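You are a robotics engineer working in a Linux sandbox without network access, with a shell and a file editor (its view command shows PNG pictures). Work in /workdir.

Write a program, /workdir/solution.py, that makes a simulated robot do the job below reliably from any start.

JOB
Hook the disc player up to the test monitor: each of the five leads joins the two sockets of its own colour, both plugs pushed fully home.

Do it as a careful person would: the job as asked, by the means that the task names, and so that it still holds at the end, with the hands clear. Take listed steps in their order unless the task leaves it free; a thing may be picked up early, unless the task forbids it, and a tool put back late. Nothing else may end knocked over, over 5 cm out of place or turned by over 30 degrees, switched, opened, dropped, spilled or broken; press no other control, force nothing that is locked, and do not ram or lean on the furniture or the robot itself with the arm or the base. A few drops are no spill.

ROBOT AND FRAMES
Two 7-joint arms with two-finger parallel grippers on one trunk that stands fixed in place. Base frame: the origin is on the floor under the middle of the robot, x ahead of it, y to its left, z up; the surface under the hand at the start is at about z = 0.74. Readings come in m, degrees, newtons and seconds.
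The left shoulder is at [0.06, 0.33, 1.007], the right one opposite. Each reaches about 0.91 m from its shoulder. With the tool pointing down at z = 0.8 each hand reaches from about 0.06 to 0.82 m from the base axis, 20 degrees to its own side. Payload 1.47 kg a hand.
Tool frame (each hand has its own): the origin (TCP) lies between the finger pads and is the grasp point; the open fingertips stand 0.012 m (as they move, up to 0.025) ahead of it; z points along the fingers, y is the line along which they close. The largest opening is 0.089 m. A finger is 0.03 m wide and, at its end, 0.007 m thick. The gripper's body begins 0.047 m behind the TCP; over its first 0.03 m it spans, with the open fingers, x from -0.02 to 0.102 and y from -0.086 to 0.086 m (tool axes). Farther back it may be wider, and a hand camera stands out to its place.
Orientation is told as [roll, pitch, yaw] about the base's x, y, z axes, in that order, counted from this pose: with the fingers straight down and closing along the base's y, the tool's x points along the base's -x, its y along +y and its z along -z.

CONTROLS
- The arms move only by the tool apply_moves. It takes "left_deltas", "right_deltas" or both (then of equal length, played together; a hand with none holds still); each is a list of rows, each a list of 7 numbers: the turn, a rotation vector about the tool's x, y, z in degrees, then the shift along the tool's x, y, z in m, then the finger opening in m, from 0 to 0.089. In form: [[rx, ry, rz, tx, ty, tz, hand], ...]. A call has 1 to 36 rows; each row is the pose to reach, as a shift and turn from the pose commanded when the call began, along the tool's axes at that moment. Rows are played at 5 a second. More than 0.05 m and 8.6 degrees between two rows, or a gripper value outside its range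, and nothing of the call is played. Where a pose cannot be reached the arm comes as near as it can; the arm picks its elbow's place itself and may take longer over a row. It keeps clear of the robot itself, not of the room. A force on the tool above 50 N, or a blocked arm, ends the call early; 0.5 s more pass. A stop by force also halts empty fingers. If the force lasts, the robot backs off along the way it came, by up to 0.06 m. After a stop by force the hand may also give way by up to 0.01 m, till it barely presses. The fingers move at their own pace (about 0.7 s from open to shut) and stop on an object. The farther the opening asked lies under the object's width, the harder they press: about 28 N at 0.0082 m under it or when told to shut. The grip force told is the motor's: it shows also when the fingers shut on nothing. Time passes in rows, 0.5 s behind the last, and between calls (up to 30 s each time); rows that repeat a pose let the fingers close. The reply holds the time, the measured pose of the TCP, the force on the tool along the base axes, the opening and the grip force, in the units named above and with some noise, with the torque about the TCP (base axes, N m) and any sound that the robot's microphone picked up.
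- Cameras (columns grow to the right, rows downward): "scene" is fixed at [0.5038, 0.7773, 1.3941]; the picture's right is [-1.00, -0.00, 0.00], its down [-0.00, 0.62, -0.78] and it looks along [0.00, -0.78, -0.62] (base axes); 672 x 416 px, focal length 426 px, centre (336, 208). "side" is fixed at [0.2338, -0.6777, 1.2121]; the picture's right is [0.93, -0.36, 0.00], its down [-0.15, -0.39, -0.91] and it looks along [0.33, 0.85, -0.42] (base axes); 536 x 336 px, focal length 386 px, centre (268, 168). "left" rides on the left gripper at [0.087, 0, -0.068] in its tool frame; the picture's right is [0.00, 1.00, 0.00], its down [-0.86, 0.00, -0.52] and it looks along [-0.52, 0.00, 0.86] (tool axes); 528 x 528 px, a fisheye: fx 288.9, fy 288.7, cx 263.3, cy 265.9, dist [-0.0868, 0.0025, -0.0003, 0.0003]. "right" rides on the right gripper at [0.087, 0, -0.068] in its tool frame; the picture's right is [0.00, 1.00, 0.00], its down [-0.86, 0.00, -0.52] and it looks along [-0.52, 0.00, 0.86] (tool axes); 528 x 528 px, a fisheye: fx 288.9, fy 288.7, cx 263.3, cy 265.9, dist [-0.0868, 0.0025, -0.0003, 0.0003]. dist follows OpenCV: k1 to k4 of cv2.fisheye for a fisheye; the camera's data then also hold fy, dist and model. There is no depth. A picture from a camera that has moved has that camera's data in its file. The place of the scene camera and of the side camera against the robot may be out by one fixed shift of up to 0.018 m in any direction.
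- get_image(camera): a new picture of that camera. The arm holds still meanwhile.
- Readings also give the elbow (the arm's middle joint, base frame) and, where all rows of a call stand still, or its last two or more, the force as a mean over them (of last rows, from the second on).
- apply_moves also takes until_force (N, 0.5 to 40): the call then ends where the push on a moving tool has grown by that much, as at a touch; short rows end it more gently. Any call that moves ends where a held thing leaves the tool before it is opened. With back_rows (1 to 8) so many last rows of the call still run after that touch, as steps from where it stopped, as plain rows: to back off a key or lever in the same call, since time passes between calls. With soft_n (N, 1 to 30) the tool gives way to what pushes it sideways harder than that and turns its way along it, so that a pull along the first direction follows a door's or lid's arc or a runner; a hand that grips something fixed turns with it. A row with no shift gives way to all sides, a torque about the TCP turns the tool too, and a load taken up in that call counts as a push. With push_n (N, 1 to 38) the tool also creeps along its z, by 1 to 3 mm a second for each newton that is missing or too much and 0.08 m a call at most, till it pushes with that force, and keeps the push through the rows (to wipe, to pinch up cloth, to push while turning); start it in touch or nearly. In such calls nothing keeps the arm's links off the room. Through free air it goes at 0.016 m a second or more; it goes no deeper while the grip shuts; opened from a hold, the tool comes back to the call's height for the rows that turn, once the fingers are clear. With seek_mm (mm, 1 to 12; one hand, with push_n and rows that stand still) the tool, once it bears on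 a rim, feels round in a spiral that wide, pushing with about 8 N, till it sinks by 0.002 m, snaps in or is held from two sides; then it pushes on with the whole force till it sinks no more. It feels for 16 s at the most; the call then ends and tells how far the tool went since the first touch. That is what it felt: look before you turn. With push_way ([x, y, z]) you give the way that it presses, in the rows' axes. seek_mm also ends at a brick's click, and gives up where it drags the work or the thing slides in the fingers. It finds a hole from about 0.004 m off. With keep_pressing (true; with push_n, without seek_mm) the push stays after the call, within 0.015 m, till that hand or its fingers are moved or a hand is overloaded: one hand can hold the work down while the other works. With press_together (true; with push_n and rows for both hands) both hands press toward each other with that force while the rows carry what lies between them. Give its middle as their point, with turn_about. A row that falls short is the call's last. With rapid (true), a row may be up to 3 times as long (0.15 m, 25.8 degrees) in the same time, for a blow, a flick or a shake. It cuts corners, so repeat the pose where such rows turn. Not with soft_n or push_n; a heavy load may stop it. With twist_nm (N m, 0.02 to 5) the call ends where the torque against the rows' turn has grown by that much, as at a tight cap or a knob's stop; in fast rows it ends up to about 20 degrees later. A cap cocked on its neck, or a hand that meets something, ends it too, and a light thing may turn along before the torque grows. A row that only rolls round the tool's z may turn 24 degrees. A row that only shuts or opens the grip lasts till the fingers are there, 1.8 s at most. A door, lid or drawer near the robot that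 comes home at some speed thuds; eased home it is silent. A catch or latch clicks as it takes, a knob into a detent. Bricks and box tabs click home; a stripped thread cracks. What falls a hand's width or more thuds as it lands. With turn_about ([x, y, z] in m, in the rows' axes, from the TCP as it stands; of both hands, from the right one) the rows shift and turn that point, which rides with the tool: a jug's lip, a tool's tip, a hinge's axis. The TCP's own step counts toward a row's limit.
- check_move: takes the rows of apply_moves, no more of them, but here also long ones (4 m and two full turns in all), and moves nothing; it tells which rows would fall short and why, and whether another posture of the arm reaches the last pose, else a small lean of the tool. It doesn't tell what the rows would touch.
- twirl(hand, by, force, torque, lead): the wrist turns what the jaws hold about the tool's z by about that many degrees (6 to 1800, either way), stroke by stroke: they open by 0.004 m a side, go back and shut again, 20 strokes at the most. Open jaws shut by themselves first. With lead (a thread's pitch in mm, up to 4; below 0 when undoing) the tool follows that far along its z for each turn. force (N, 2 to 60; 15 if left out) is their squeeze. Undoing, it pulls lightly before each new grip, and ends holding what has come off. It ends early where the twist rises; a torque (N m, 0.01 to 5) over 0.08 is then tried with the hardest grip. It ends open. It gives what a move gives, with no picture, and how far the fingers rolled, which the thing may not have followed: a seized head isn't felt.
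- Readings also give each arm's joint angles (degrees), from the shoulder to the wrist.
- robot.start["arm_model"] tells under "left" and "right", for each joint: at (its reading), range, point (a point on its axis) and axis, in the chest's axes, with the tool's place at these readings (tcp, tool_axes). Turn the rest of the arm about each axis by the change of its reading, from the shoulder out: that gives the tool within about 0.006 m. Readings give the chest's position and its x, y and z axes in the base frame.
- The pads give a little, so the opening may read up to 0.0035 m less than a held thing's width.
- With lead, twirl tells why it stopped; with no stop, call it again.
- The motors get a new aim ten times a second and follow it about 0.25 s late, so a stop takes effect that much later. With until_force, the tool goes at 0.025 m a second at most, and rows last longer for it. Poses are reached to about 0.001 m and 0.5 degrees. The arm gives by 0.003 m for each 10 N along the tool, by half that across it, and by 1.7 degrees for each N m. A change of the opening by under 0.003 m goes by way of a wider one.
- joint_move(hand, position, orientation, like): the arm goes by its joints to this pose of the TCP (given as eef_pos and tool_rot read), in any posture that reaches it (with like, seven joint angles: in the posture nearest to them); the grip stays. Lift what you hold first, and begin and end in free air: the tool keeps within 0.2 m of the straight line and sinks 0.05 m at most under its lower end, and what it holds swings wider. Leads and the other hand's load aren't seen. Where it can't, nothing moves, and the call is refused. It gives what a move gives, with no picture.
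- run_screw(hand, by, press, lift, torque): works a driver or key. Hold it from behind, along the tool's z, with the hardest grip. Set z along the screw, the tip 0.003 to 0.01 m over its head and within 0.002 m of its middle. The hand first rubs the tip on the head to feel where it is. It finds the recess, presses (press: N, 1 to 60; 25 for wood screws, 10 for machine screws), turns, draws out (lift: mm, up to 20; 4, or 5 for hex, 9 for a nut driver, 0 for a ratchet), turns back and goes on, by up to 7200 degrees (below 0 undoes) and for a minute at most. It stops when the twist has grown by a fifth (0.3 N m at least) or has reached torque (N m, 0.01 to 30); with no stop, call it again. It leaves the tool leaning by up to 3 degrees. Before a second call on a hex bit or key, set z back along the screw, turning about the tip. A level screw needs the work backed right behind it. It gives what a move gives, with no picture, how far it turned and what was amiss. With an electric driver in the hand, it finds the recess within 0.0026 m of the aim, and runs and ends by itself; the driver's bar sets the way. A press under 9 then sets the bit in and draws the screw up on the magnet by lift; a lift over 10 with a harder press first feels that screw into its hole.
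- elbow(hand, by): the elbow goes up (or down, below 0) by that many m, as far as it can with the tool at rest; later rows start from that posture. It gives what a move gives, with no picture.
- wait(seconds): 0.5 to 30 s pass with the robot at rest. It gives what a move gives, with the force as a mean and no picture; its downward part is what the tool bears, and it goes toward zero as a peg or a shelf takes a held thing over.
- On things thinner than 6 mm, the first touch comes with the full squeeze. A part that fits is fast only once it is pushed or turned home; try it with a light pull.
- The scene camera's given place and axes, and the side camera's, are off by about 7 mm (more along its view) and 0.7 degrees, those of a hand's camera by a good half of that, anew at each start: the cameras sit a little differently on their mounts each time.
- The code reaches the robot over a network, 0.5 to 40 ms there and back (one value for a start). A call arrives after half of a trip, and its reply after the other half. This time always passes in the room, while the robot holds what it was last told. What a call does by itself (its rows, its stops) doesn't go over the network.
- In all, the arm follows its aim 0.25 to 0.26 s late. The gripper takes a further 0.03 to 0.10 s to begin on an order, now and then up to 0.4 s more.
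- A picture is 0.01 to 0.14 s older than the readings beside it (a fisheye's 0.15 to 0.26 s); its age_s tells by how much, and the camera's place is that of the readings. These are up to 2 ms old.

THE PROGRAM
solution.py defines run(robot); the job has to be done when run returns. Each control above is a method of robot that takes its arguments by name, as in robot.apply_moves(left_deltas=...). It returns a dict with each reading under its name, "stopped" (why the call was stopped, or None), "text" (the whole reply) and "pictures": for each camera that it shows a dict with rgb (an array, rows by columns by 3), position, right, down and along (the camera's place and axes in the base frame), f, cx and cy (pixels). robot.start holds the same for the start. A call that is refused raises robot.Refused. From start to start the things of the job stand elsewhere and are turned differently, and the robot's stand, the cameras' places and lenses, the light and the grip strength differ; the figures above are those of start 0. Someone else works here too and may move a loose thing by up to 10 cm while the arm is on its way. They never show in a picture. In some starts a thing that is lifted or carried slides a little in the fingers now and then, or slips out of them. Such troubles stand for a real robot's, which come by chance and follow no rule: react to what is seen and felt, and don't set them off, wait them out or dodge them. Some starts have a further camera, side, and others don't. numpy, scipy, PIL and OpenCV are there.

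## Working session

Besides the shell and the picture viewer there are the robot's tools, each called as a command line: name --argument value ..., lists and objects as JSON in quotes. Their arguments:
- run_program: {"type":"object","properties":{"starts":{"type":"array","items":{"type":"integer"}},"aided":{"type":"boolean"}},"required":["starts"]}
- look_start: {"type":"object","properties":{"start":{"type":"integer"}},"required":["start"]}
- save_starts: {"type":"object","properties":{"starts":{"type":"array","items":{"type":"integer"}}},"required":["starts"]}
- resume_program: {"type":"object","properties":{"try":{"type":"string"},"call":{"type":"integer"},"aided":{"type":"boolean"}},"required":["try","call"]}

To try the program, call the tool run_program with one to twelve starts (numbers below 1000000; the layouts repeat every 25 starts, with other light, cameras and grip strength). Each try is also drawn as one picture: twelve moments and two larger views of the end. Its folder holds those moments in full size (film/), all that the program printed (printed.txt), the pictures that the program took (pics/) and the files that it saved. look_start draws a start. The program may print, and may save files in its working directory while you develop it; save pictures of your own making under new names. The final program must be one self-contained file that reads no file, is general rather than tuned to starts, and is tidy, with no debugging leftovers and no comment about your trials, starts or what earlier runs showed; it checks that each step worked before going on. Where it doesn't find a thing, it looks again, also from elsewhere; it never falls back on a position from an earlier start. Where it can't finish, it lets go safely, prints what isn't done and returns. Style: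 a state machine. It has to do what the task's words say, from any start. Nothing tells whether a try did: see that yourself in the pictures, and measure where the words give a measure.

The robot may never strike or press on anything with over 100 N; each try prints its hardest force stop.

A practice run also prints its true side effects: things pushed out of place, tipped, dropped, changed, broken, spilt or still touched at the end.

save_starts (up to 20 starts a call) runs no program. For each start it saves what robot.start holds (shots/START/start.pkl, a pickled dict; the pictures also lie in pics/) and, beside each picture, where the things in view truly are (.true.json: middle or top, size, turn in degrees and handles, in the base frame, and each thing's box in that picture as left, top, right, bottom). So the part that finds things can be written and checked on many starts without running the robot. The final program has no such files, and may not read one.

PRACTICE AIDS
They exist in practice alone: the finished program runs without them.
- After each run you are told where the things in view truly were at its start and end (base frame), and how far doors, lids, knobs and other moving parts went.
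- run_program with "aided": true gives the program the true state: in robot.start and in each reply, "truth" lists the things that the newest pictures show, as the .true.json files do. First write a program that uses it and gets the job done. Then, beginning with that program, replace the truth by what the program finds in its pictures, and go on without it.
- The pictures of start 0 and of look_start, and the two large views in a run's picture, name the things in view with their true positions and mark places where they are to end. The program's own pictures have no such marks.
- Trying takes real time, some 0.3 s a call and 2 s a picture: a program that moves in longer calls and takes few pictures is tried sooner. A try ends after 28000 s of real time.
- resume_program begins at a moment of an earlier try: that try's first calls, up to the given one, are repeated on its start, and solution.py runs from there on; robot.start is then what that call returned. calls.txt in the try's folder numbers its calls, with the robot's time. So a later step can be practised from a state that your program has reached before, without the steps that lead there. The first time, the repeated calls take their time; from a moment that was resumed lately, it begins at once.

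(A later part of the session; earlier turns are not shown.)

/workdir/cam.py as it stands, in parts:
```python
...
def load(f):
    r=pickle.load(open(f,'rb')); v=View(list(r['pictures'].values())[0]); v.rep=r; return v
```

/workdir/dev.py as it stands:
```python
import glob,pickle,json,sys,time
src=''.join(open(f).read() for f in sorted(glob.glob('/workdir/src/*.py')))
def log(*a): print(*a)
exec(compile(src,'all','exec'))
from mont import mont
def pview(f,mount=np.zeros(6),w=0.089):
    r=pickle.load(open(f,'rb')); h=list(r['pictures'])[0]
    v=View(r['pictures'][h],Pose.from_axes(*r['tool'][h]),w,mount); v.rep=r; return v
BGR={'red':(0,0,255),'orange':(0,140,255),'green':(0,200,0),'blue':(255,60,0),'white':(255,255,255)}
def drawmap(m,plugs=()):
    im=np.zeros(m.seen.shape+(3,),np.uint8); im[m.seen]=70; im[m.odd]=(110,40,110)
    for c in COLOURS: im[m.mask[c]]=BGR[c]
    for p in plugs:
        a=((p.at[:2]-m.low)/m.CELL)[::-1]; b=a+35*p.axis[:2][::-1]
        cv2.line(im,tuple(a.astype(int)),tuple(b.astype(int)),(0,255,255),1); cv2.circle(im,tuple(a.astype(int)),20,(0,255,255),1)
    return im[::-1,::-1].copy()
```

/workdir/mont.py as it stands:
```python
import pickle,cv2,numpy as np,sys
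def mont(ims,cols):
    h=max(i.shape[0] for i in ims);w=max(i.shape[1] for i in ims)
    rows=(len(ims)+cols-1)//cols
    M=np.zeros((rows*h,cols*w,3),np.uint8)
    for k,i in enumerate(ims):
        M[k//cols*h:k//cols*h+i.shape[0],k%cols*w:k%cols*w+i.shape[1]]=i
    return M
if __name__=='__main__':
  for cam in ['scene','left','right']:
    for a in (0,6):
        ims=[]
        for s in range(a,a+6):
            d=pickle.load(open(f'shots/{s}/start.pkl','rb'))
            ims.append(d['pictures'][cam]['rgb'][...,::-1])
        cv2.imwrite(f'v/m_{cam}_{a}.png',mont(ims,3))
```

View /workdir/start0/pics/000_scene.png

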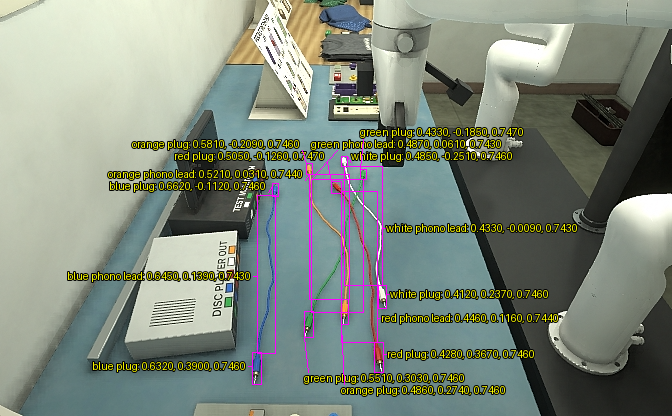

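View /workdir/v/a.png

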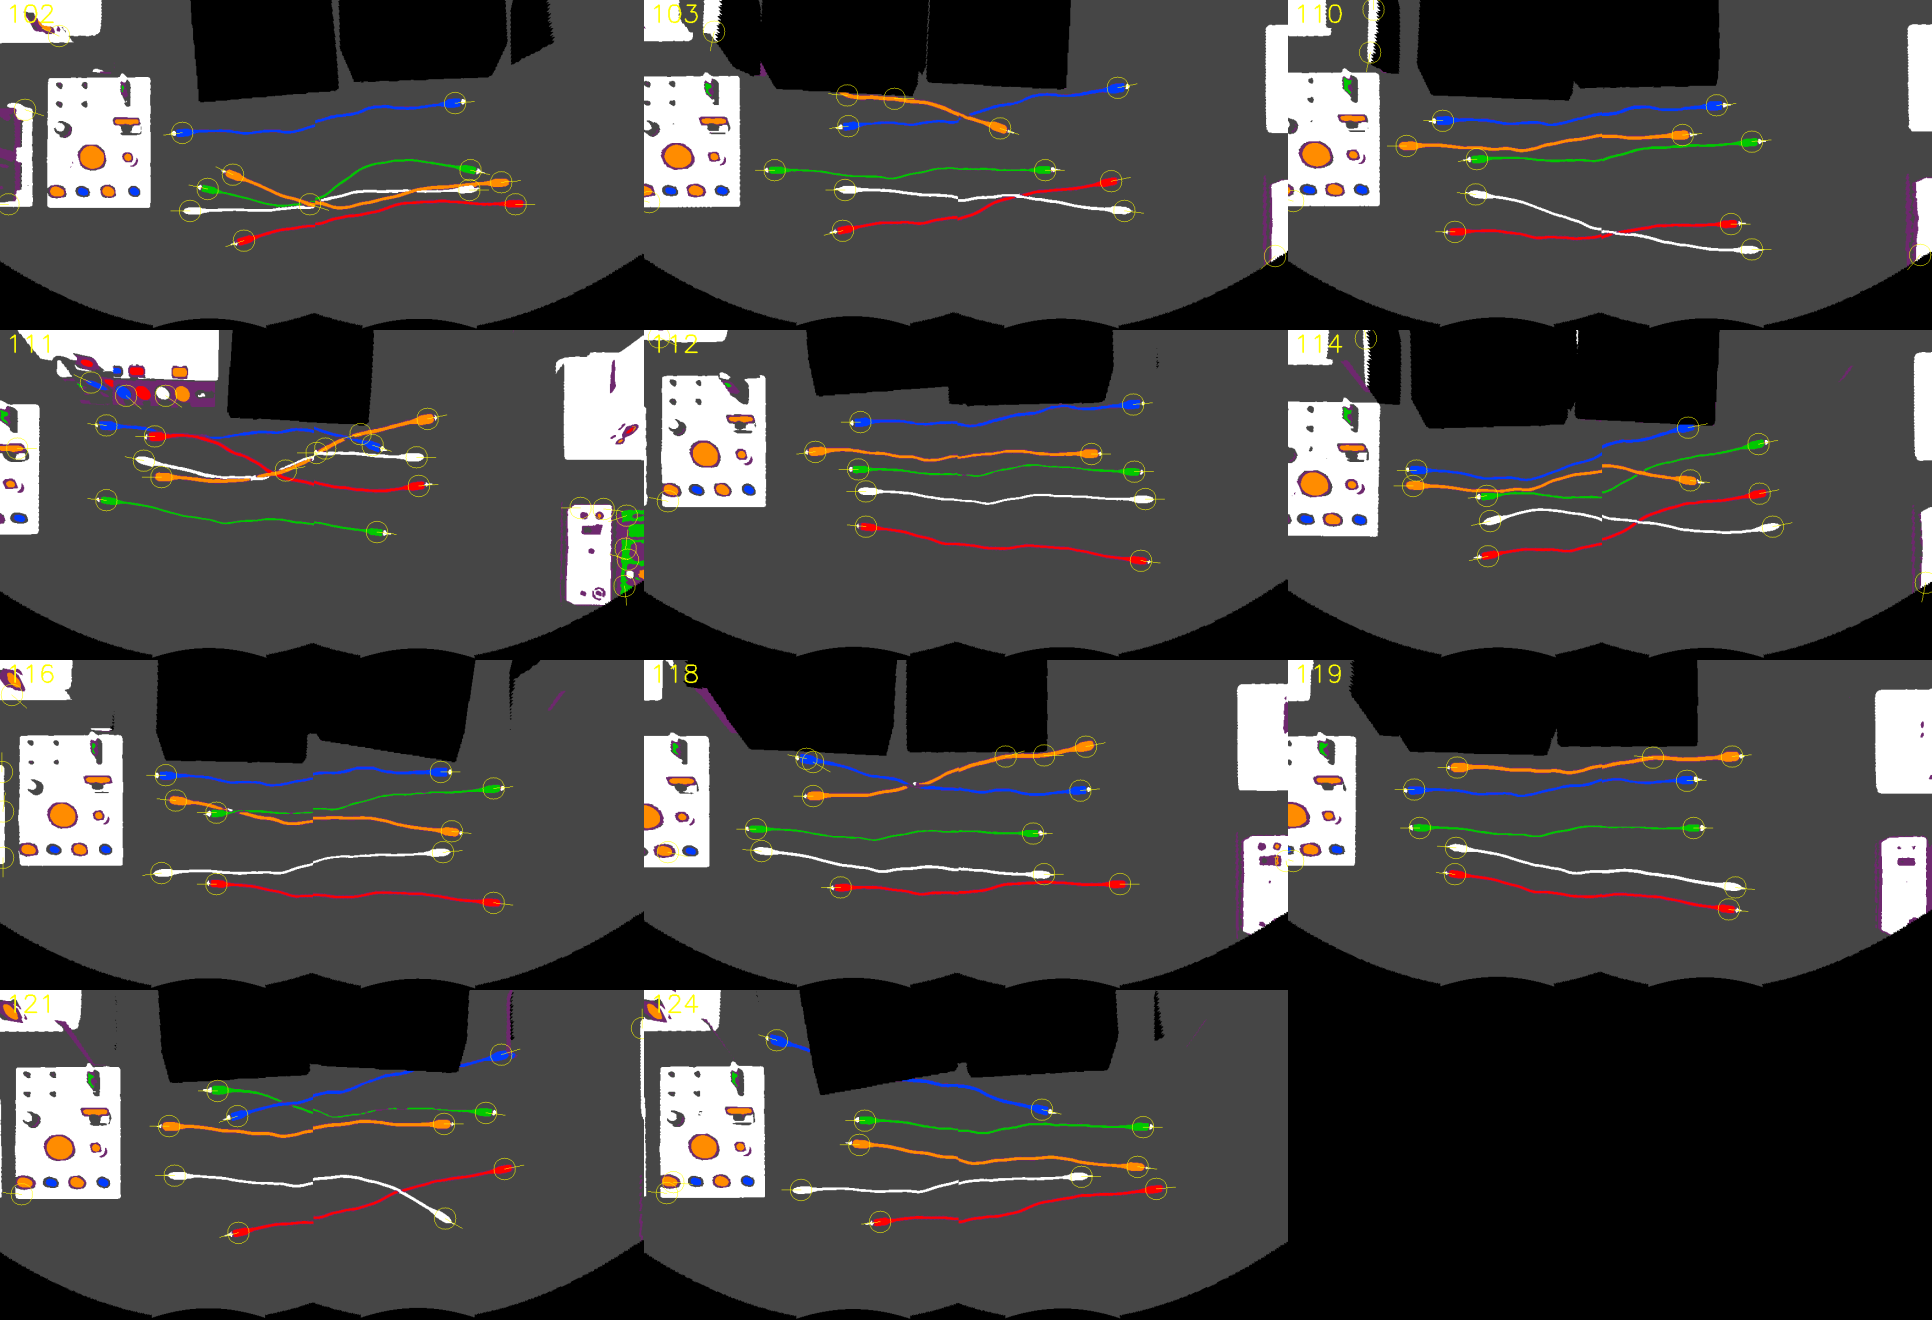

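```bash
cd /workdir; ls runs runs/005_start0 runs/006_start102; cat runs/005_start0/printed.txt | cut -c1-260 | head -120; cat solution.py | tail -20
```

```text
runs:
003_start0
004_start0
005_start0
006_start102
006_start103
006_start106
006_start110
006_start111
006_start112
006_start114
006_start116
006_start118
006_start119
006_start121
006_start124

runs/005_start0:
calls.txt
film
film.png
p000_left.pkl
p001_left.pkl
p002_left.pkl
p003_left.pkl
p004_left.pkl
p005_left.pkl
p006_left.pkl
p007_left.pkl
p008_left.pkl
p009_right.pkl
p010_right.pkl
p011_right.pkl
p012_right.pkl
p013_right.pkl
p014_right.pkl
p015_right.pkl
p016_right.pkl
p017_right.pkl
p018_scene.pkl
p019_side.pkl
pics
printed.txt
solution.py

runs/006_start102:
calls.txt
film
film.png
p000_left.pkl
p001_right.pkl
p002_left.pkl
p003_right.pkl
pics
printed.txt
solution.py
GO {'left': [0.4856, 0.269, 0.8265]} {} real 2.9 stopped None []
   2.8 left [0.4873, 0.2684, 0.8257] [0.0, -0.1, 85.5] [-0.6, -0.3, -0.1] [0.03, 0.01, -0.01] 0.0298 0.0 [74.5, 15.0, -66.2, 135.0, 21.0, 40.8, -101.7]
GO {'left': [0.4856, 0.269, 0.7865]} {} real 1.3 stopped None []
   4.1 left [0.4874, 0.2686, 0.7865] [-0.1, -0.1, 85.3] [0.3, -0.2, 0.3] [0.04, 0.0, -0.02] 0.0298 0.1 [65.6, 21.1, -56.0, 135.5, 30.2, 36.2, -108.5]
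GO {'left': [0.4838, 0.2694, 0.7865]} {} real 1.1 stopped None []
   5.2 left [0.4851, 0.2693, 0.7866] [-0.1, -0.1, 85.3] [0.3, 0.2, -0.3] [0.0, 0.05, 0.0] 0.0298 0.1 [65.9, 20.7, -56.3, 136.0, 29.9, 35.9, -108.3]
GO {'left': [0.4843, 0.2691, 0.7864]} {} real 1.7 stopped None []
   6.4 left [0.4852, 0.2694, 0.7866] [-0.1, -0.1, 85.3] [-1.2, 0.0, -0.2] [0.0, 0.0, -0.02] 0.0298 0.0 [65.9, 20.7, -56.3, 136.0, 29.9, 35.9, -108.3]
GO {'left': [0.4848, 0.2688, 0.7863]} {} real 0.8 stopped None []
   7.5 left [0.4852, 0.2694, 0.7866] [-0.1, -0.1, 85.3] [0.6, 0.3, 0.7] [0.02, -0.01, 0.03] 0.0298 0.0 [65.9, 20.7, -56.3, 136.0, 29.9, 35.9, -108.3]
PIC 0 left above real 2.0
GO {'left': [0.4848, 0.2688, 0.7663]} {} real 1.1 stopped None []
   9.1 left [0.4853, 0.2687, 0.7659] [0.0, -0.1, 85.7] [-0.4, 0.2, -0.4] [0.01, 0.02, -0.01] 0.0298 0.1 [63.1, 24.6, -52.6, 135.5, 35.8, 34.3, -111.9]
PIC 1 left down real 1.7
GO {'left': [0.4848, 0.2688, 0.7663]} {} real 2.3 stopped None []
   10.7 left [0.4853, 0.2687, 0.7659] [0.0, -0.1, 85.7] [-0.5, -0.2, -0.5] [-0.02, -0.01, -0.02] 0.0126 28.1 [63.1, 24.6, -52.6, 135.5, 35.8, 34.3, -111.9]
PIC 2 left closed real 1.9
GO {'left': [0.4848, 0.2688, 0.8163]} {} real 3.1 stopped None []
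   12.0 left [0.4852, 0.2695, 0.8157] [0.0, -0.1, 85.7] [0.4, -0.7, 0.4] [-0.01, 0.02, 0.01] 0.0126 27.6 [72.1, 16.0, -63.6, 135.7, 22.8, 39.3, -102.9]
PIC 3 left lifted real 1.6
GO {'left': [0.6492, 0.1567, 0.8171]} {} real 7.5 stopped None []
   15.0 left [0.65, 0.1563, 0.8166] [-0.1, -0.2, 8.6] [0.1, -0.6, 0.0] [-0.03, 0.0, 0.02] 0.0126 27.9 [40.7, 41.7, -31.4, 89.3, 24.7, 55.8, -169.6]
PIC 4 left front real 1.7
GO {'left': [0.665, 0.1591, 0.7921]} {} real 2.3 stopped None []
   16.2 left [0.6651, 0.1605, 0.7922] [-0.1, -0.2, 8.7] [-0.3, -0.4, 0.0] [0.02, 0.01, -0.01] 0.0126 27.7 [38.9, 46.7, -31.2, 85.3, 27.3, 55.4, -171.2]
GO {'left': [0.6649, 0.1577, 0.792]} {} real 3.1 stopped None []
   17.3 left [0.665, 0.1586, 0.7921] [-0.1, -0.2, 8.7] [0.4, -0.5, 0.5] [-0.03, 0.01, -0.03] 0.0126 27.7 [39.0, 46.8, -31.1, 85.1, 27.2, 55.5, -170.9]
GO {'left': [0.6649, 0.1582, 0.792]} {} real 1.3 stopped None []
   18.4 left [0.665, 0.1586, 0.7922] [-0.1, -0.2, 8.7] [-0.9, 0.3, -0.4] [0.04, 0.02, 0.01] 0.0126 28.1 [39.0, 46.8, -31.1, 85.1, 27.2, 55.5, -170.9]
GO {'left': [0.6649, 0.1587, 0.7919]} {} real 1.3 stopped None []
   19.6 left [0.665, 0.1586, 0.7922] [-0.1, -0.2, 8.7] [-1.1, -0.7, 0.5] [0.02, 0.0, 0.0] 0.0126 28.3 [39.0, 46.8, -31.1, 85.1, 27.2, 55.5, -170.9]
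PIC 5 left aligned real 1.6
0 depth -2.8 lat -0.7 z -0.1 F 0.3 [ 0.3  0.1 -0.2] [0.0, 0.02, -0.02] 0.0126 [] None
time: 20.8
left_eef_pos: [0.6663, 0.1586, 0.792]
left_tool_rot: [-0.1, -0.2, 8.7]
left_force: [0.3, 0.1, -0.2]
left_mean force: [-0.1, 0.1, -0.1]
left_moment: [0.0, 0.02, -0.02]
left_width: 0.0126
left_gripper_force: 28.1
left_joint angles: [38.9, 47.0, -31.1, 84.8, 27.2, 55.6, -170.9]
left_elbow: [0.2683, 0.198, 1.1723]
right_eef_pos: [0.3713, -0.1247, 1.1048]
right_tool_rot: [0.0, 0.0, 0.0]
right_force: [-0.3, 0.7, 0.2]
right_mean force: [0.03, 0.04, -0.07]
right_moment: [0.01, 0.01, 0.0]
right_width: 0.0887
right_gripper_force: 0.0
right_joint angles: [58.4, -21.5, -19.8, 114.2, -7.1, 86.1, -139.6]
right_elbow: [0.0408, -0.3886, 1.2975]
left joints allow a turn about the tool's z of: [40.0, -360.0]
chest position: [-0.0001, -0.0002, 1.0069]
chest axes: [[1.0, 0.0, 0.0], [0.0, 1.0, 0.0], [0.0, 0.0, 1.0]]
1 depth -1.9 lat 0.1 z -0.1 F 0.0 [ 0.1 -0.6 -0.4] [-0.04, 0.02, 0.0] 0.0126 [] None
2 depth -0.6 lat 0.2 z 0.8 F 0.6 [ 0.7 -0.3 -0.4] [0.03, -0.04, 0.02] 0.0126 [] None
3 depth 0.0 lat -0.0 z 0.7 F -0.4 [-0.4  0.2 -0.2] [0.02, -0.03, -0.02] 0.0126 [] None
4 depth 0.9 lat -0.2 z 0.5 F -0.6 [-0.8  1.3 -1.5] [-0.01, 0.06, 0.01] 0.0126 [] None
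5 depth 2.1 lat -0.1 z -0.6 F 0.4 [ 0.3  0.8 -0.7] [0.02, 0.0, 0.04] 0.0126 [] None
6 depth 1.7 lat -0.4 z -0.3 F -1.6 [-1.4 -1.2 -0.3] [0.01, 0.06, 0.0] 0.0126 [] None
7 depth 3.2 lat 0.0 z -0.4 F -1.8 [-1.9  0.7 -2.5] [-0.05, 0.08, -0.02] 0.0126 [] None
8 depth 4.3 lat 0.1 z -0.4 F -3.0 [-3.1  0.7 -2.1] [-0.01, 0.1, 0.02] 0.0126 [] None
9 depth 4.8 lat 0.1 z -0.5 F -2.7 [-2.7  0.1  0.6] [0.02, 0.03, 0.01] 0.0126 [] None
10 depth 6.6 lat 0.1 z -0.6 F -1.0 [-1.   0.2 -1.1] [-0.01, 0.06, 0.02] 0.0126 [] None
11 depth 6.9 lat 0.1 z -0.6 F -2.7 [-2.9  1.2 -0.1] [0.02, 0.05, 0.02] 0.0126 [] None
12 depth 7.9 lat 0.1 z -0.5 F -3.7 [-3.8  0.1  0. ] [0.02, 0.09, 0.03] 0.0126 [] None
13 depth 8.0 lat 0.1 z -0.5 F -4.3 [-4.4  0.1 -0.3] [0.03, 0.1, 0.05] 0.0126 [] None
14 depth 8.8 lat 0.1 z -0.7 F -6.2 [-6.4  0.9  2.4] [0.02, 0.05, 0.07] 0.0126 [] None
15 depth 9.2 lat -0.1 z -0.7 F -8.0 [-8.4  2.2  2.4] [0.03, 0.12, 0.14] 0.0126 [] None
16 depth 9.9 lat 0.0 z -0.3 F -9.6 [-10.    1.9   2.1] [0.04, 0.11, 0.11] 0.0126 [] None
17 depth 10.2 lat 0.0 z -0.3 F -10.7 [-11.2   2.6   2.3] [0.04, 0.13, 0.1] 0.0126 [] None
18 depth 12.2 lat 0.0 z -0.4 F -8.7 [-9.1  2.2  2.4] [0.01, 0.09, 0.11] 0.0126 [] None
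19 depth 13.5 lat 0.0 z -0.4 F -7.8 [-8.1  1.1  1.7] [0.05, 0.07, 0.07] 0.0126 ['heard: snap'] None
20 depth 14.3 lat -0.1 z -0.3 F -8.7 [-9.   1.3  1.6] [0.04, 0.12, 0.07] 0.0126 [] None
21 depth 14.6 lat -0.2 z -0.3 F -10.2 [-10.6   1.9   2.8] [0.03, 0.13, 0.1] 0.0126 [] None
22 depth 14.8 lat -0.3 z -0.3 F -14.3 [-14.6   1.2   4.7] [0.06, 0.14, 0.13] 0.0126 [] None
23 depth 15.9 lat -1.0 z -0.5 F -13.2 [-13.6   1.6   4.5] [0.06, 0.16, 0.12] 0.0126 [] None
24 depth 16.0 lat -0.9 z -0.5 F -11.3 [-11.5   0.6   2.2] [0.0, 0.16, 0.06] 0.0126 [] None
25 depth 17.0 lat -1.3 z -0.8 F -13.6 [-13.8   0.    2.4] [-0.01, 0.16, 0.12] 0.0126 [] None
PIC 6 left in real 1.7
GO {'left': [0.685, 0.1608, 0.7913]} {} real 2.5 stopped None []
   50.3 left [0.6857, 0.1609, 0.7911] [0.0, 0.0, 8.4] [-0.4, 0.2, -0.4] [-0.01, 0.06, 0.05] 0.0126 28.0 [35.6, 50.5, -29.7, 78.0, 26.7, 58.5, -170.6]
GO {'left': [0.685, 0.1608, 0.7913]} {} real 2.2 stopped None []
   51.9 left [0.6857, 0.1609, 0.7911] [0.0, 0.0, 8.4] [0.6, 0.0, -0.2] [0.01, -0.02, -0.01] 0.0239 0.0 [35.6, 50.5, -29.7, 78.0, 26.7, 58.5, -170.6]
PIC 7 left open real 1.7
GO {'left': [0.685, 0.1608, 0.8313]} {} real 1.2 stopped None []
   53.2 left [0.6865, 0.1607, 0.8319] [0.0, 0.0, 8.4] [-0.5, 0.3, -0.5] [0.01, 0.0, -0.01] 0.0239 0.1 [35.5, 47.2, -30.1, 76.5, 24.5, 62.8, -169.4]
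GO {'left': [0.6455, 0.1548, 0.8313]} {} real 1.7 stopped None []
   55.0 left [0.6463, 0.1542, 0.832] [-0.2, 0.1, 8.3] [1.3, 0.1, 0.7] [0.0, -0.01, 0.0] 0.0891 0.1 [41.8, 40.1, -32.5, 89.4, 24.4, 57.7, -169.6]
PIC 8 left after real 1.6
GO {'left': [0.5, 0.3, 0.9]} {} real 2.7 stopped None []
   58.0 left [0.4991, 0.3004, 0.9003] [0.1, -0.1, 30.0] [0.5, 0.2, -0.6] [0.0, 0.01, 0.01] 0.0891 0.1 [54.6, -1.3, -50.5, 129.5, -1.4, 51.3, -145.1]
GO {'right': [0.5802, -0.2041, 0.8265]} {} real 3.3 stopped None []
   60.9 right [0.5807, -0.2049, 0.8275] [-0.2, -0.2, -81.0] [-0.2, 0.1, -0.1] [-0.02, 0.02, 0.01] 0.0297 0.2 [41.3, 25.8, -30.3, 111.1, 17.1, 47.7, -97.1]
GO {'right': [0.5802, -0.2041, 0.7865]} {} real 1.3 stopped None []
   62.2 right [0.5808, -0.2053, 0.7871] [-0.1, -0.2, -80.9] [-0.1, -0.2, 0.1] [0.03, 0.0, 0.0] 0.0297 0.1 [39.3, 30.0, -27.6, 112.1, 19.8, 42.6, -99.0]
GO {'right': [0.5796, -0.2028, 0.7859]} {} real 1.0 stopped None []
   63.4 right [0.5796, -0.2042, 0.7862] [-0.1, -0.2, -80.9] [0.4, -0.4, -0.2] [0.03, -0.01, 0.01] 0.0297 0.0 [39.4, 30.0, -27.5, 112.4, 19.8, 42.4, -98.9]
GO {'right': [0.5802, -0.2027, 0.7862]} {} real 1.6 stopped None []
   64.5 right [0.5806, -0.2039, 0.7864] [-0.1, -0.2, -80.9] [0.1, -0.1, 0.5] [0.03, 0.05, -0.01] 0.0297 0.1 [39.3, 30.1, -27.5, 112.2, 19.8, 42.5, -98.9]
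GO {'right': [0.5798, -0.2029, 0.7863]} {} real 1.2 stopped None []
   65.6 right [0.5806, -0.2039, 0.7864] [-0.1, -0.2, -80.9] [-0.2, 1.2, 0.7] [-0.01, 0.01, -0.01] 0.0297 0.0 [39.3, 30.1, -27.5, 112.2, 19.8, 42.5, -98.9]
PIC 9 right above real 1.7
GO {'right': [0.5798, -0.2029, 0.7663]} {} real 1.1 stopped None []
   67.2 right [0.5807, -0.2028, 0.7668] [-0.1, -0.2, -80.9] [0.4, -0.3, -0.5] [-0.02, -0.04, 0.0] 0.0297 0.0 [38.3, 32.4, -26.0, 112.1, 21.1, 40.2, -99.7]
PIC 10 right down real 1.6
GO {'right': [0.5798, -0.2029, 0.7663]} {} real 2.0 stopped None []
   68.8 right [0.5807, -0.2028, 0.7669] [-0.1, -0.2, -80.9] [-0.2, 0.3, 0.3] [0.0, 0.03, -0.02] 0.0132 27.8 [38.3, 32.4, -26.0, 112.1, 21.1, 40.2, -99.7]
PIC 11 right closed real 1.8
GO {'right': [0.5798, -0.2029, 0.8163]} {} real 3.1 stopped None []
   70.2 right [0.58, -0.2013, 0.8158] [-0.1, -0.2, -80.9] [-0.5, 0.6, -0.8] [0.03, 0.01, 0.01] 0.0132 27.8 [41.3, 27.0, -29.7, 111.6, 17.9, 46.2, -97.4]
PIC 12 right lifted real 1.5
GO {'right': [0.643, -0.0442, 0.8186]} {} real 6.8 stopped None []
   73.1 right [0.6425, -0.0447, 0.8186] [0.3, 0.1, -2.2] [-0.1, 0.9, -0.5] [0.03, -0.01, 0.03] 0.0127 27.6 [32.7, 44.3, -9.5, 78.1, 8.2, 58.2, -156.2]
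PIC 13 right front real 1.6
GO {'right': [0.659, -0.0447, 0.7936]} {} real 2.8 stopped None []
   74.3 right [0.6567, -0.0445, 0.7895] [-0.1, 0.3, -2.1] [-1.7, 0.1, -2.5] [0.04, 0.19, 0.05] 0.0127 27.7 [31.5, 50.0, -8.9, 73.0, 8.1, 57.9, -156.6]
GO {'right': [0.6613, -0.045, 0.7977]} {} real 2.5 stopped None []
   75.4 right [0.6584, -0.0444, 0.793] [-0.1, 0.6, -2.1] [-2.6, 0.0, -3.8] [0.01, 0.26, 0.0] 0.0127 28.0 [31.2, 50.2, -8.8, 72.0, 8.1, 59.0, -156.6]
        s.last=s.r.apply_moves(**a,**kw)
        for h,(p,R,w) in g.items():
            s.cmd[h]=(np.array(p,float),R) if not s.last['stopped'] else s.pose(h); s.w[h]=w
        if show:
            print('GO',{h:np.round(v[0],4).tolist() for h,v in g.items()},kw,'real %.1f'%(time.time()-t),'stopped',s.last['stopped'],list(s.last.get('pictures',{})))
            for h in g: print('  ',s.last['time'],h,*[s.last[h+k] for k in('_eef_pos','_tool_rot','_force','_moment','_width','_gripper_force','_joint angles')])
        return s.last
    def pic(s,c,tag=''):
        t=time.time()
        r=s.r.get_image(camera=c)
        r={k:v for k,v in r.items()}
        r['tag']=tag; r['tool']={h:s.pose(h) for h in('left','right')}
        pickle.dump(r,open(f'p{s.n:03d}_{c}.pkl','wb')); print('PIC',s.n,c,tag,'real %.1f'%(time.time()-t)); s.n+=1
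        return r
def run(robot):
    b=B(robot)
    b.go(left=([0.52,0.24,1.0],rpy(0,0,0),0.089),right=([0.52,-0.14,1.0],rpy(0,0,0),0.089),hold=2,step=0.045,show=False)
    b.pic('left');b.pic('right')
    b.go(left=([0.60,0.22,0.92],rpy(0,0,0),0.089),right=([0.60,-0.07,0.92],rpy(0,0,0),0.089),hold=2,step=0.045,show=False)
    b.pic('left');b.pic('right')
```

```bash
cd /workdir; cat > t2.py <<'E'
from dev import *
fs=sorted(glob.glob('runs/005_start0/p0*.pkl'))
ims=[]
for i in (0,2,3,4,5,7,8,13):
    r=pickle.load(open(fs[i],'rb')); h=list(r['pictures'])[0]
    im=r['pictures'][h]['rgb'][:,:,::-1].copy(); cv2.putText(im,r['tag'],(10,30),0,1,(0,255,255),2); ims.append(im)
cv2.imwrite('v/a.png',mont(ims,4))
E
python3 t2.py; cat runs/005_start0/solution.py | sed -n 37,140p
```

```text
        return r
def exact(b,h,p,R,w,n=3):
    p=np.array(p,float)
    b.go(**{h:(p,R,w)},hold=2)
    for k in range(n):
        e=p-b.pose(h)[0]
        if np.linalg.norm(e)<0.0003: break
        b.go(**{h:(b.cmd[h][0]+e,R,w)},hold=2)
def job(b,h,c,d,S,yaw):
    d=np.array([*d,0.]);d/=np.linalg.norm(d)
    R=rpy(0,0,np.degrees(np.arctan2(d[1],d[0])))
    g=np.array([*c,0.7665])-0.005*d
    b.go(**{h:(g+[0,0,0.06],R,0.03)},step=0.045)
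    exact(b,h,g+[0,0,0.02],R,0.03)
    b.pic(h,'above')
    b.go(**{h:(b.cmd[h][0]-[0,0,0.02],R,0.03)},step=0.01,hold=2)
    b.pic(h,'down')
    b.go(**{h:(b.cmd[h][0],R,0.0)},hold=3)
    zt=b.pose(h)[0][2]-0.7463
    b.pic(h,'closed')
    b.go(**{h:(b.cmd[h][0]+[0,0,0.05],R,0.0)},hold=2)
    b.pic(h,'lifted')
    R=rpy(0,0,yaw); n=np.array([np.cos(np.radians(yaw)),np.sin(np.radians(yaw)),0])
    T=np.array(S)+[0,0,zt]-0.0325*n
    b.go(**{h:(T-0.02*n+[0,0,0.025],R,0.0)},hold=2)
    b.pic(h,'front')
    exact(b,h,T-0.004*n,R,0.0)
    b.pic(h,'aligned')
    for k in range(26):
        r=b.go(**{h:(b.cmd[h][0]+0.001*n,R,0.0)},hold=2,show=False)
        p=b.pose(h)[0]-T; F=np.array(r[h+'_force'])
        print(k,'depth %.1f lat %.1f z %.1f'%(p@n*1e3,p@np.cross([0,0,1],n)*1e3,p[2]*1e3),'F %.1f'%(F@n),F,r[h+'_moment'],r[h+'_width'],[l for l in r['text'].split('\n') if 'sound' in l or 'heard' in l],r['stopped'])
        if k==0: print(r['text'])
        if abs(F@n)>28: break
    b.pic(h,'in')
    b.go(**{h:(b.pose(h)[0]-0.001*n,R,0.0)},hold=2)
    b.go(**{h:(b.cmd[h][0],R,0.024)},hold=3)
    b.pic(h,'open')
    b.go(**{h:(b.cmd[h][0]+[0,0,0.04],R,0.024)},hold=2)
    b.go(**{h:(b.cmd[h][0]-0.04*n,R,0.089)},hold=4)
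    b.pic(h,'after')
def run(robot):
    b=B(robot)
    job(b,'left',(0.486,0.274),(0.002,0.026),[0.7011,0.1645,0.7725],8.5)
    b.go(left=([0.5,0.3,0.9],rpy(0,0,30),0.089))
    job(b,'right',(0.581,-0.209),(0.004,-0.025),[0.6955,-0.046,0.7730],-2.0)
    b.pic('scene');b.pic('side')
```

View /workdir/v/a.png

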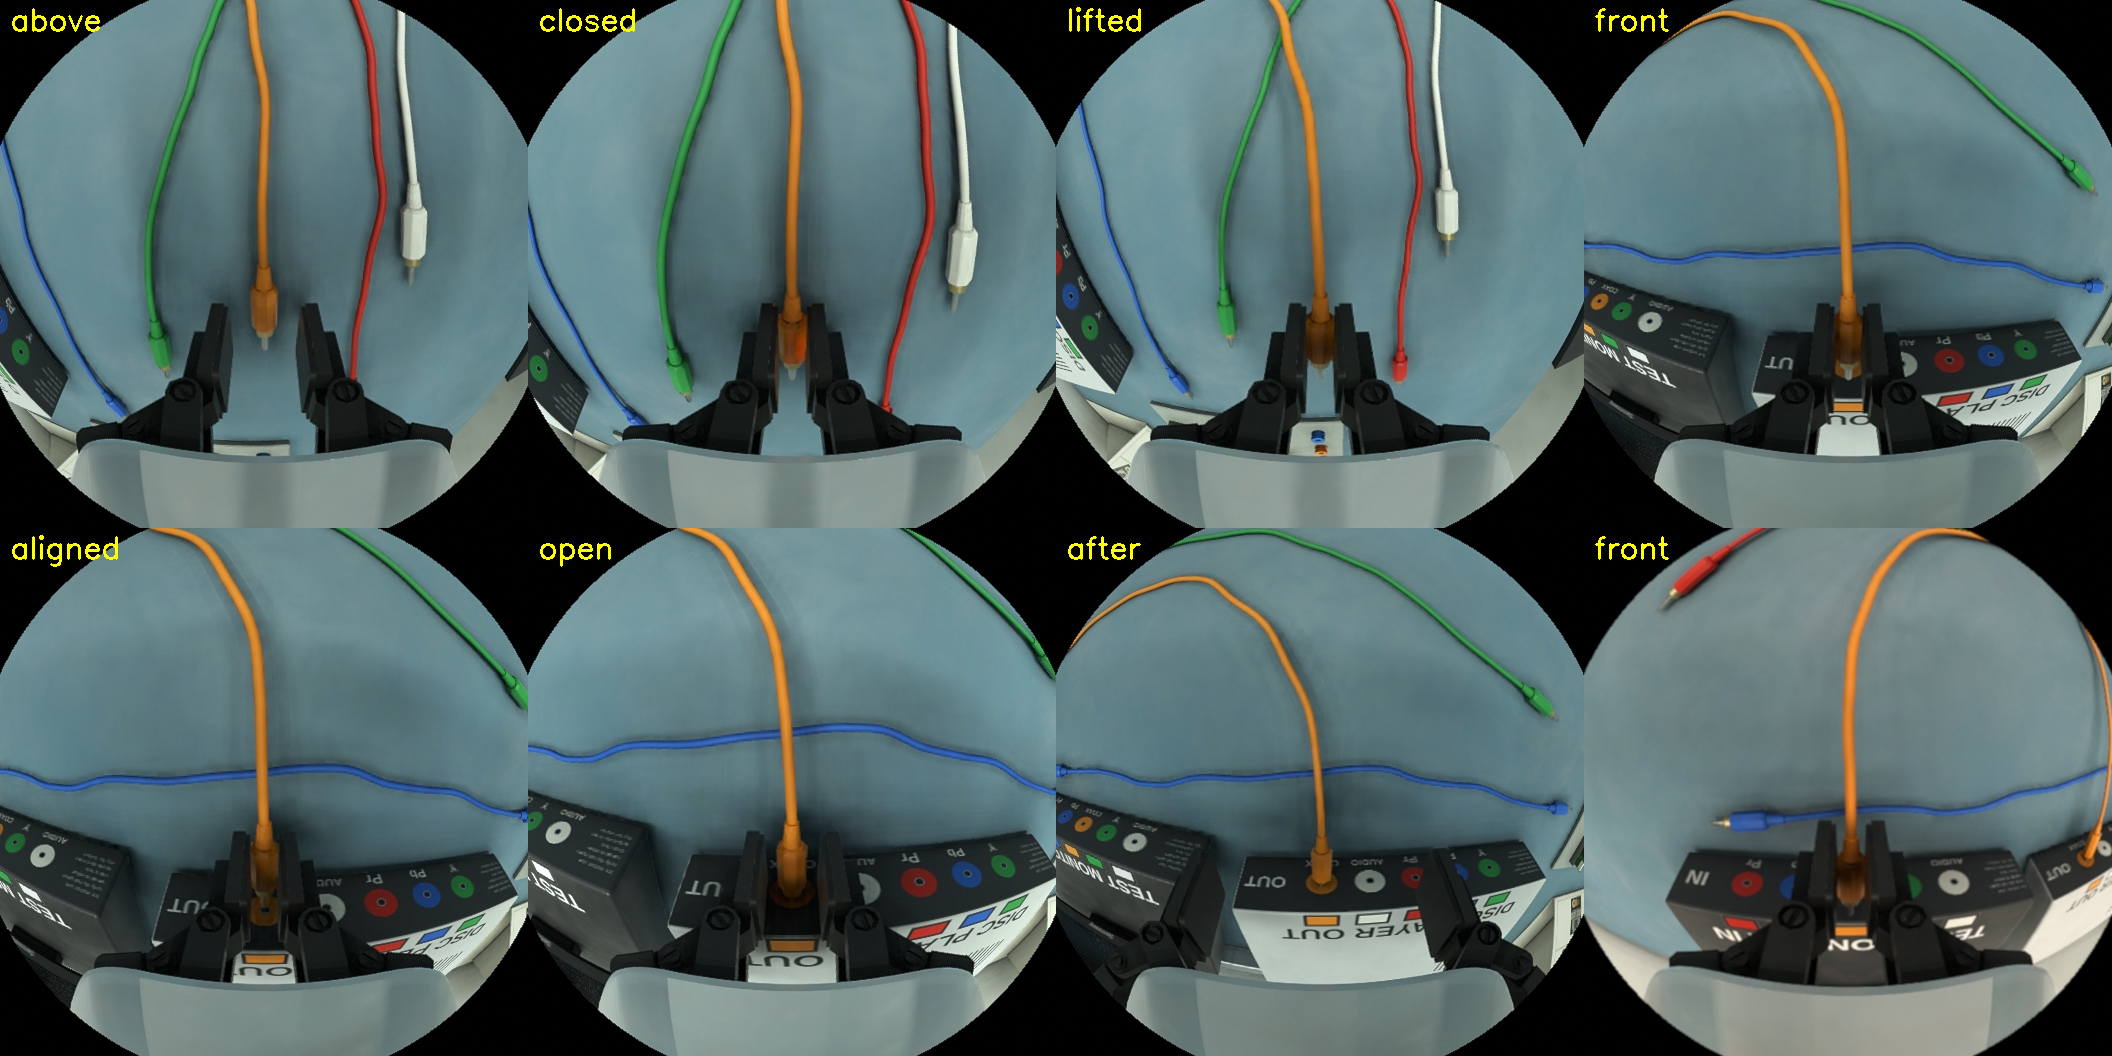

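```bash
cd /workdir; sed -n 38,80p runs/004_start0/solution.py; python3 - <<'E'
import json
t=json.load(open('/workdir/shots/0/pics/000_scene.true.json')) if False else None
import glob
f=glob.glob('/workdir/shots/0/pics/*scene*.true.json')[0]
for o in json.load(open(f)) if isinstance(json.load(open(f)),list) else json.load(open(f)).values(): 
    print(o)
E
```

```text
def run(robot):
    b=B(robot)
    yl,yr=0.20,-0.08
    def both(x,dy,z,r,p,y,tag,w=0.089):
        b.go(left=([x,yl+dy,z],rpy(r,p,y),w),right=([x,yr-dy,z],rpy(-r,p,-y),w),hold=3,step=0.04)
        b.pic('left',tag);b.pic('right',tag)
    both(0.50,0.02,0.98,0,0,0,'over')
    both(0.58,0,0.87,0,0,0,'mid')
    both(0.61,0,0.81,0,0,0,'near')
    both(0.60,0.05,0.83,0,0,40,'yaw40')
    both(0.60,0.10,0.86,0,0,80,'yaw80')
    both(0.58,0.03,0.84,0,-25,0,'pitch-25')
    both(0.56,0.04,0.85,20,-15,10,'roll')
    both(0.48,0.12,0.90,0,0,90,'plugs')
    b.go(left=([0.32,0.25,0.85],rpy(0,0,0),0.089),right=([0.32,-0.25,0.85],rpy(0,0,0),0.089))
    for w in (0.089,0.04,0.025,0.012,0.0):
        b.go(left=([0.32,0.25,0.775],rpy(0,0,0),w),right=([0.32,-0.25,0.775],rpy(0,0,0),w),hold=3)
        for h,y in(('left',0.25),('right',-0.25)):
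            b.go(**{h:([0.32,y,0.745],rpy(0,0,0),w)},step=0.002,until_force=3)
            b.go(**{h:([0.32,y,0.775],rpy(0,0,0),w)},show=False)
        b.pic('left','w%g'%w)
0.0
[{'name': 'red phono lead', 'centre': [0.446, 0.116, 0.744], 'corners': [[0.431, 0.342, 0.746], [0.493, -0.103, 0.747], [0.493, -0.103, 0.747], [0.431, 0.342, 0.746]], 'top_z': 0.747, 'box': [341, 191, 377, 342]}, {'name': 'red plug', 'centre': [0.428, 0.367, 0.746], 'size': [0.013, 0.013, 0.055], 'yaw': 9.0, 'tilt': 90, 'foot_top_z': [0.74, 0.753], 'box': [374, 342, 383, 372]}, {'name': 'red plug', 'centre': [0.505, -0.126, 0.747], 'size': [0.013, 0.013, 0.055], 'yaw': 112.0, 'tilt': 89, 'foot_top_z': [0.74, 0.753], 'box': [331, 181, 341, 193]}, {'name': 'white phono lead', 'centre': [0.433, -0.009, 0.743], 'corners': [[0.415, 0.211, 0.746], [0.482, -0.226, 0.746], [0.482, -0.226, 0.746], [0.415, 0.211, 0.746]], 'top_z': 0.746, 'box': [344, 166, 382, 285]}, {'name': 'white plug', 'centre': [0.412, 0.237, 0.746], 'size': [0.013, 0.013, 0.055], 'yaw': 16.0, 'tilt': 90, 'foot_top_z': [0.74, 0.753], 'box': [378, 285, 386, 308]}, {'name': 'white plug', 'centre': [0.485, -0.251, 0.746], 'size': [0.013, 0.013, 0.055], 'yaw': 44.0, 'tilt': 90, 'foot_top_z': [0.74, 0.753], 'box': [341, 156, 347, 166]}, {'name': 'green phono lead', 'centre': [0.487, 0.061, 0.743], 'corners': [[0.437, -0.16, 0.747], [0.437, -0.16, 0.747], [0.547, 0.278, 0.746], [0.547, 0.278, 0.746]], 'top_z': 0.748, 'box': [311, 179, 363, 312]}, {'name': 'green plug', 'centre': [0.551, 0.303, 0.746], 'size': [0.013, 0.013, 0.055], 'yaw': 1.0, 'tilt': 90, 'foot_top_z': [0.74, 0.753], 'box': [304, 311, 313, 337]}, {'name': 'green plug', 'centre': [0.433, -0.185, 0.747], 'size': [0.013, 0.013, 0.055], 'yaw': 75.0, 'tilt': 88, 'foot_top_z': [0.739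, 0.754], 'box': [360, 169, 366, 179]}, {'name': 'orange phono lead', 'centre': [0.521, 0.031, 0.744], 'corners': [[0.484, 0.248, 0.746], [0.577, -0.184, 0.746], [0.577, -0.184, 0.746], [0.484, 0.248, 0.746]], 'top_z': 0.746, 'box': [309, 174, 349, 299]}, {'name': 'orange plug', 'centre': [0.486, 0.274, 0.746], 'size': [0.013, 0.013, 0.055], 'yaw': 8.0, 'tilt': 90, 'foot_top_z': [0.74, 0.753], 'box': [341, 299, 348, 324]}, {'name': 'orange plug', 'centre': [0.581, -0.209, 0.746], 'size': [0.013, 0.013, 0.055], 'yaw': -180.0, 'tilt': 90, 'foot_top_z': [0.74, 0.753], 'box': [306, 163, 312, 174]}, {'name': 'blue phono lead', 'centre': [0.645, 0.139, 0.743], 'corners': [[0.633, 0.365, 0.746], [0.661, -0.086, 0.746], [0.661, -0.086, 0.746], [0.633, 0.365, 0.746]], 'top_z': 0.746, 'box': [257, 195, 275, 353]}, {'name': 'blue plug', 'centre': [0.632, 0.39, 0.746], 'size': [0.013, 0.013, 0.055], 'yaw': 14.0, 'tilt': 90, 'foot_top_z': [0.74, 0.753], 'box': [252, 352, 261, 384]}, {'name': 'blue plug', 'centre': [0.662, -0.112, 0.746], 'size': [0.013, 0.013, 0.055], 'yaw': 23.0, 'tilt': 90, 'foot_top_z': [0.74, 0.753], 'box': [272, 183, 278, 196]}, {'name': 'blue damper', 'centre': [0.503, 0.476, 0.753], 'size': [0.015, 0.014, 0.011], 'yaw': -90.0, 'tilt': 0, 'foot_top_z': [0.748, 0.759]}]
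```

```bash
cd /workdir; python3 - <<'E'
import cv2,glob
from mont import mont
ims=[]
for s in (0,24,3,21):
    for c in ('scene','side'):
        f=glob.glob(f'shots/{s}/pics/*{c}.png')
        if f:
            im=cv2.imread(f[0]); 
            im=im[80:416,30:430] if c=='scene' else im[40:336,150:536]
            im=cv2.resize(im,(800,640),interpolation=cv2.INTER_CUBIC); cv2.putText(im,str(s),(10,40),0,1.5,(0,255,255),2); ims.append(im)
cv2.imwrite('v/a.png',mont(ims[:6],3))
E
```

```text
(no output)
```

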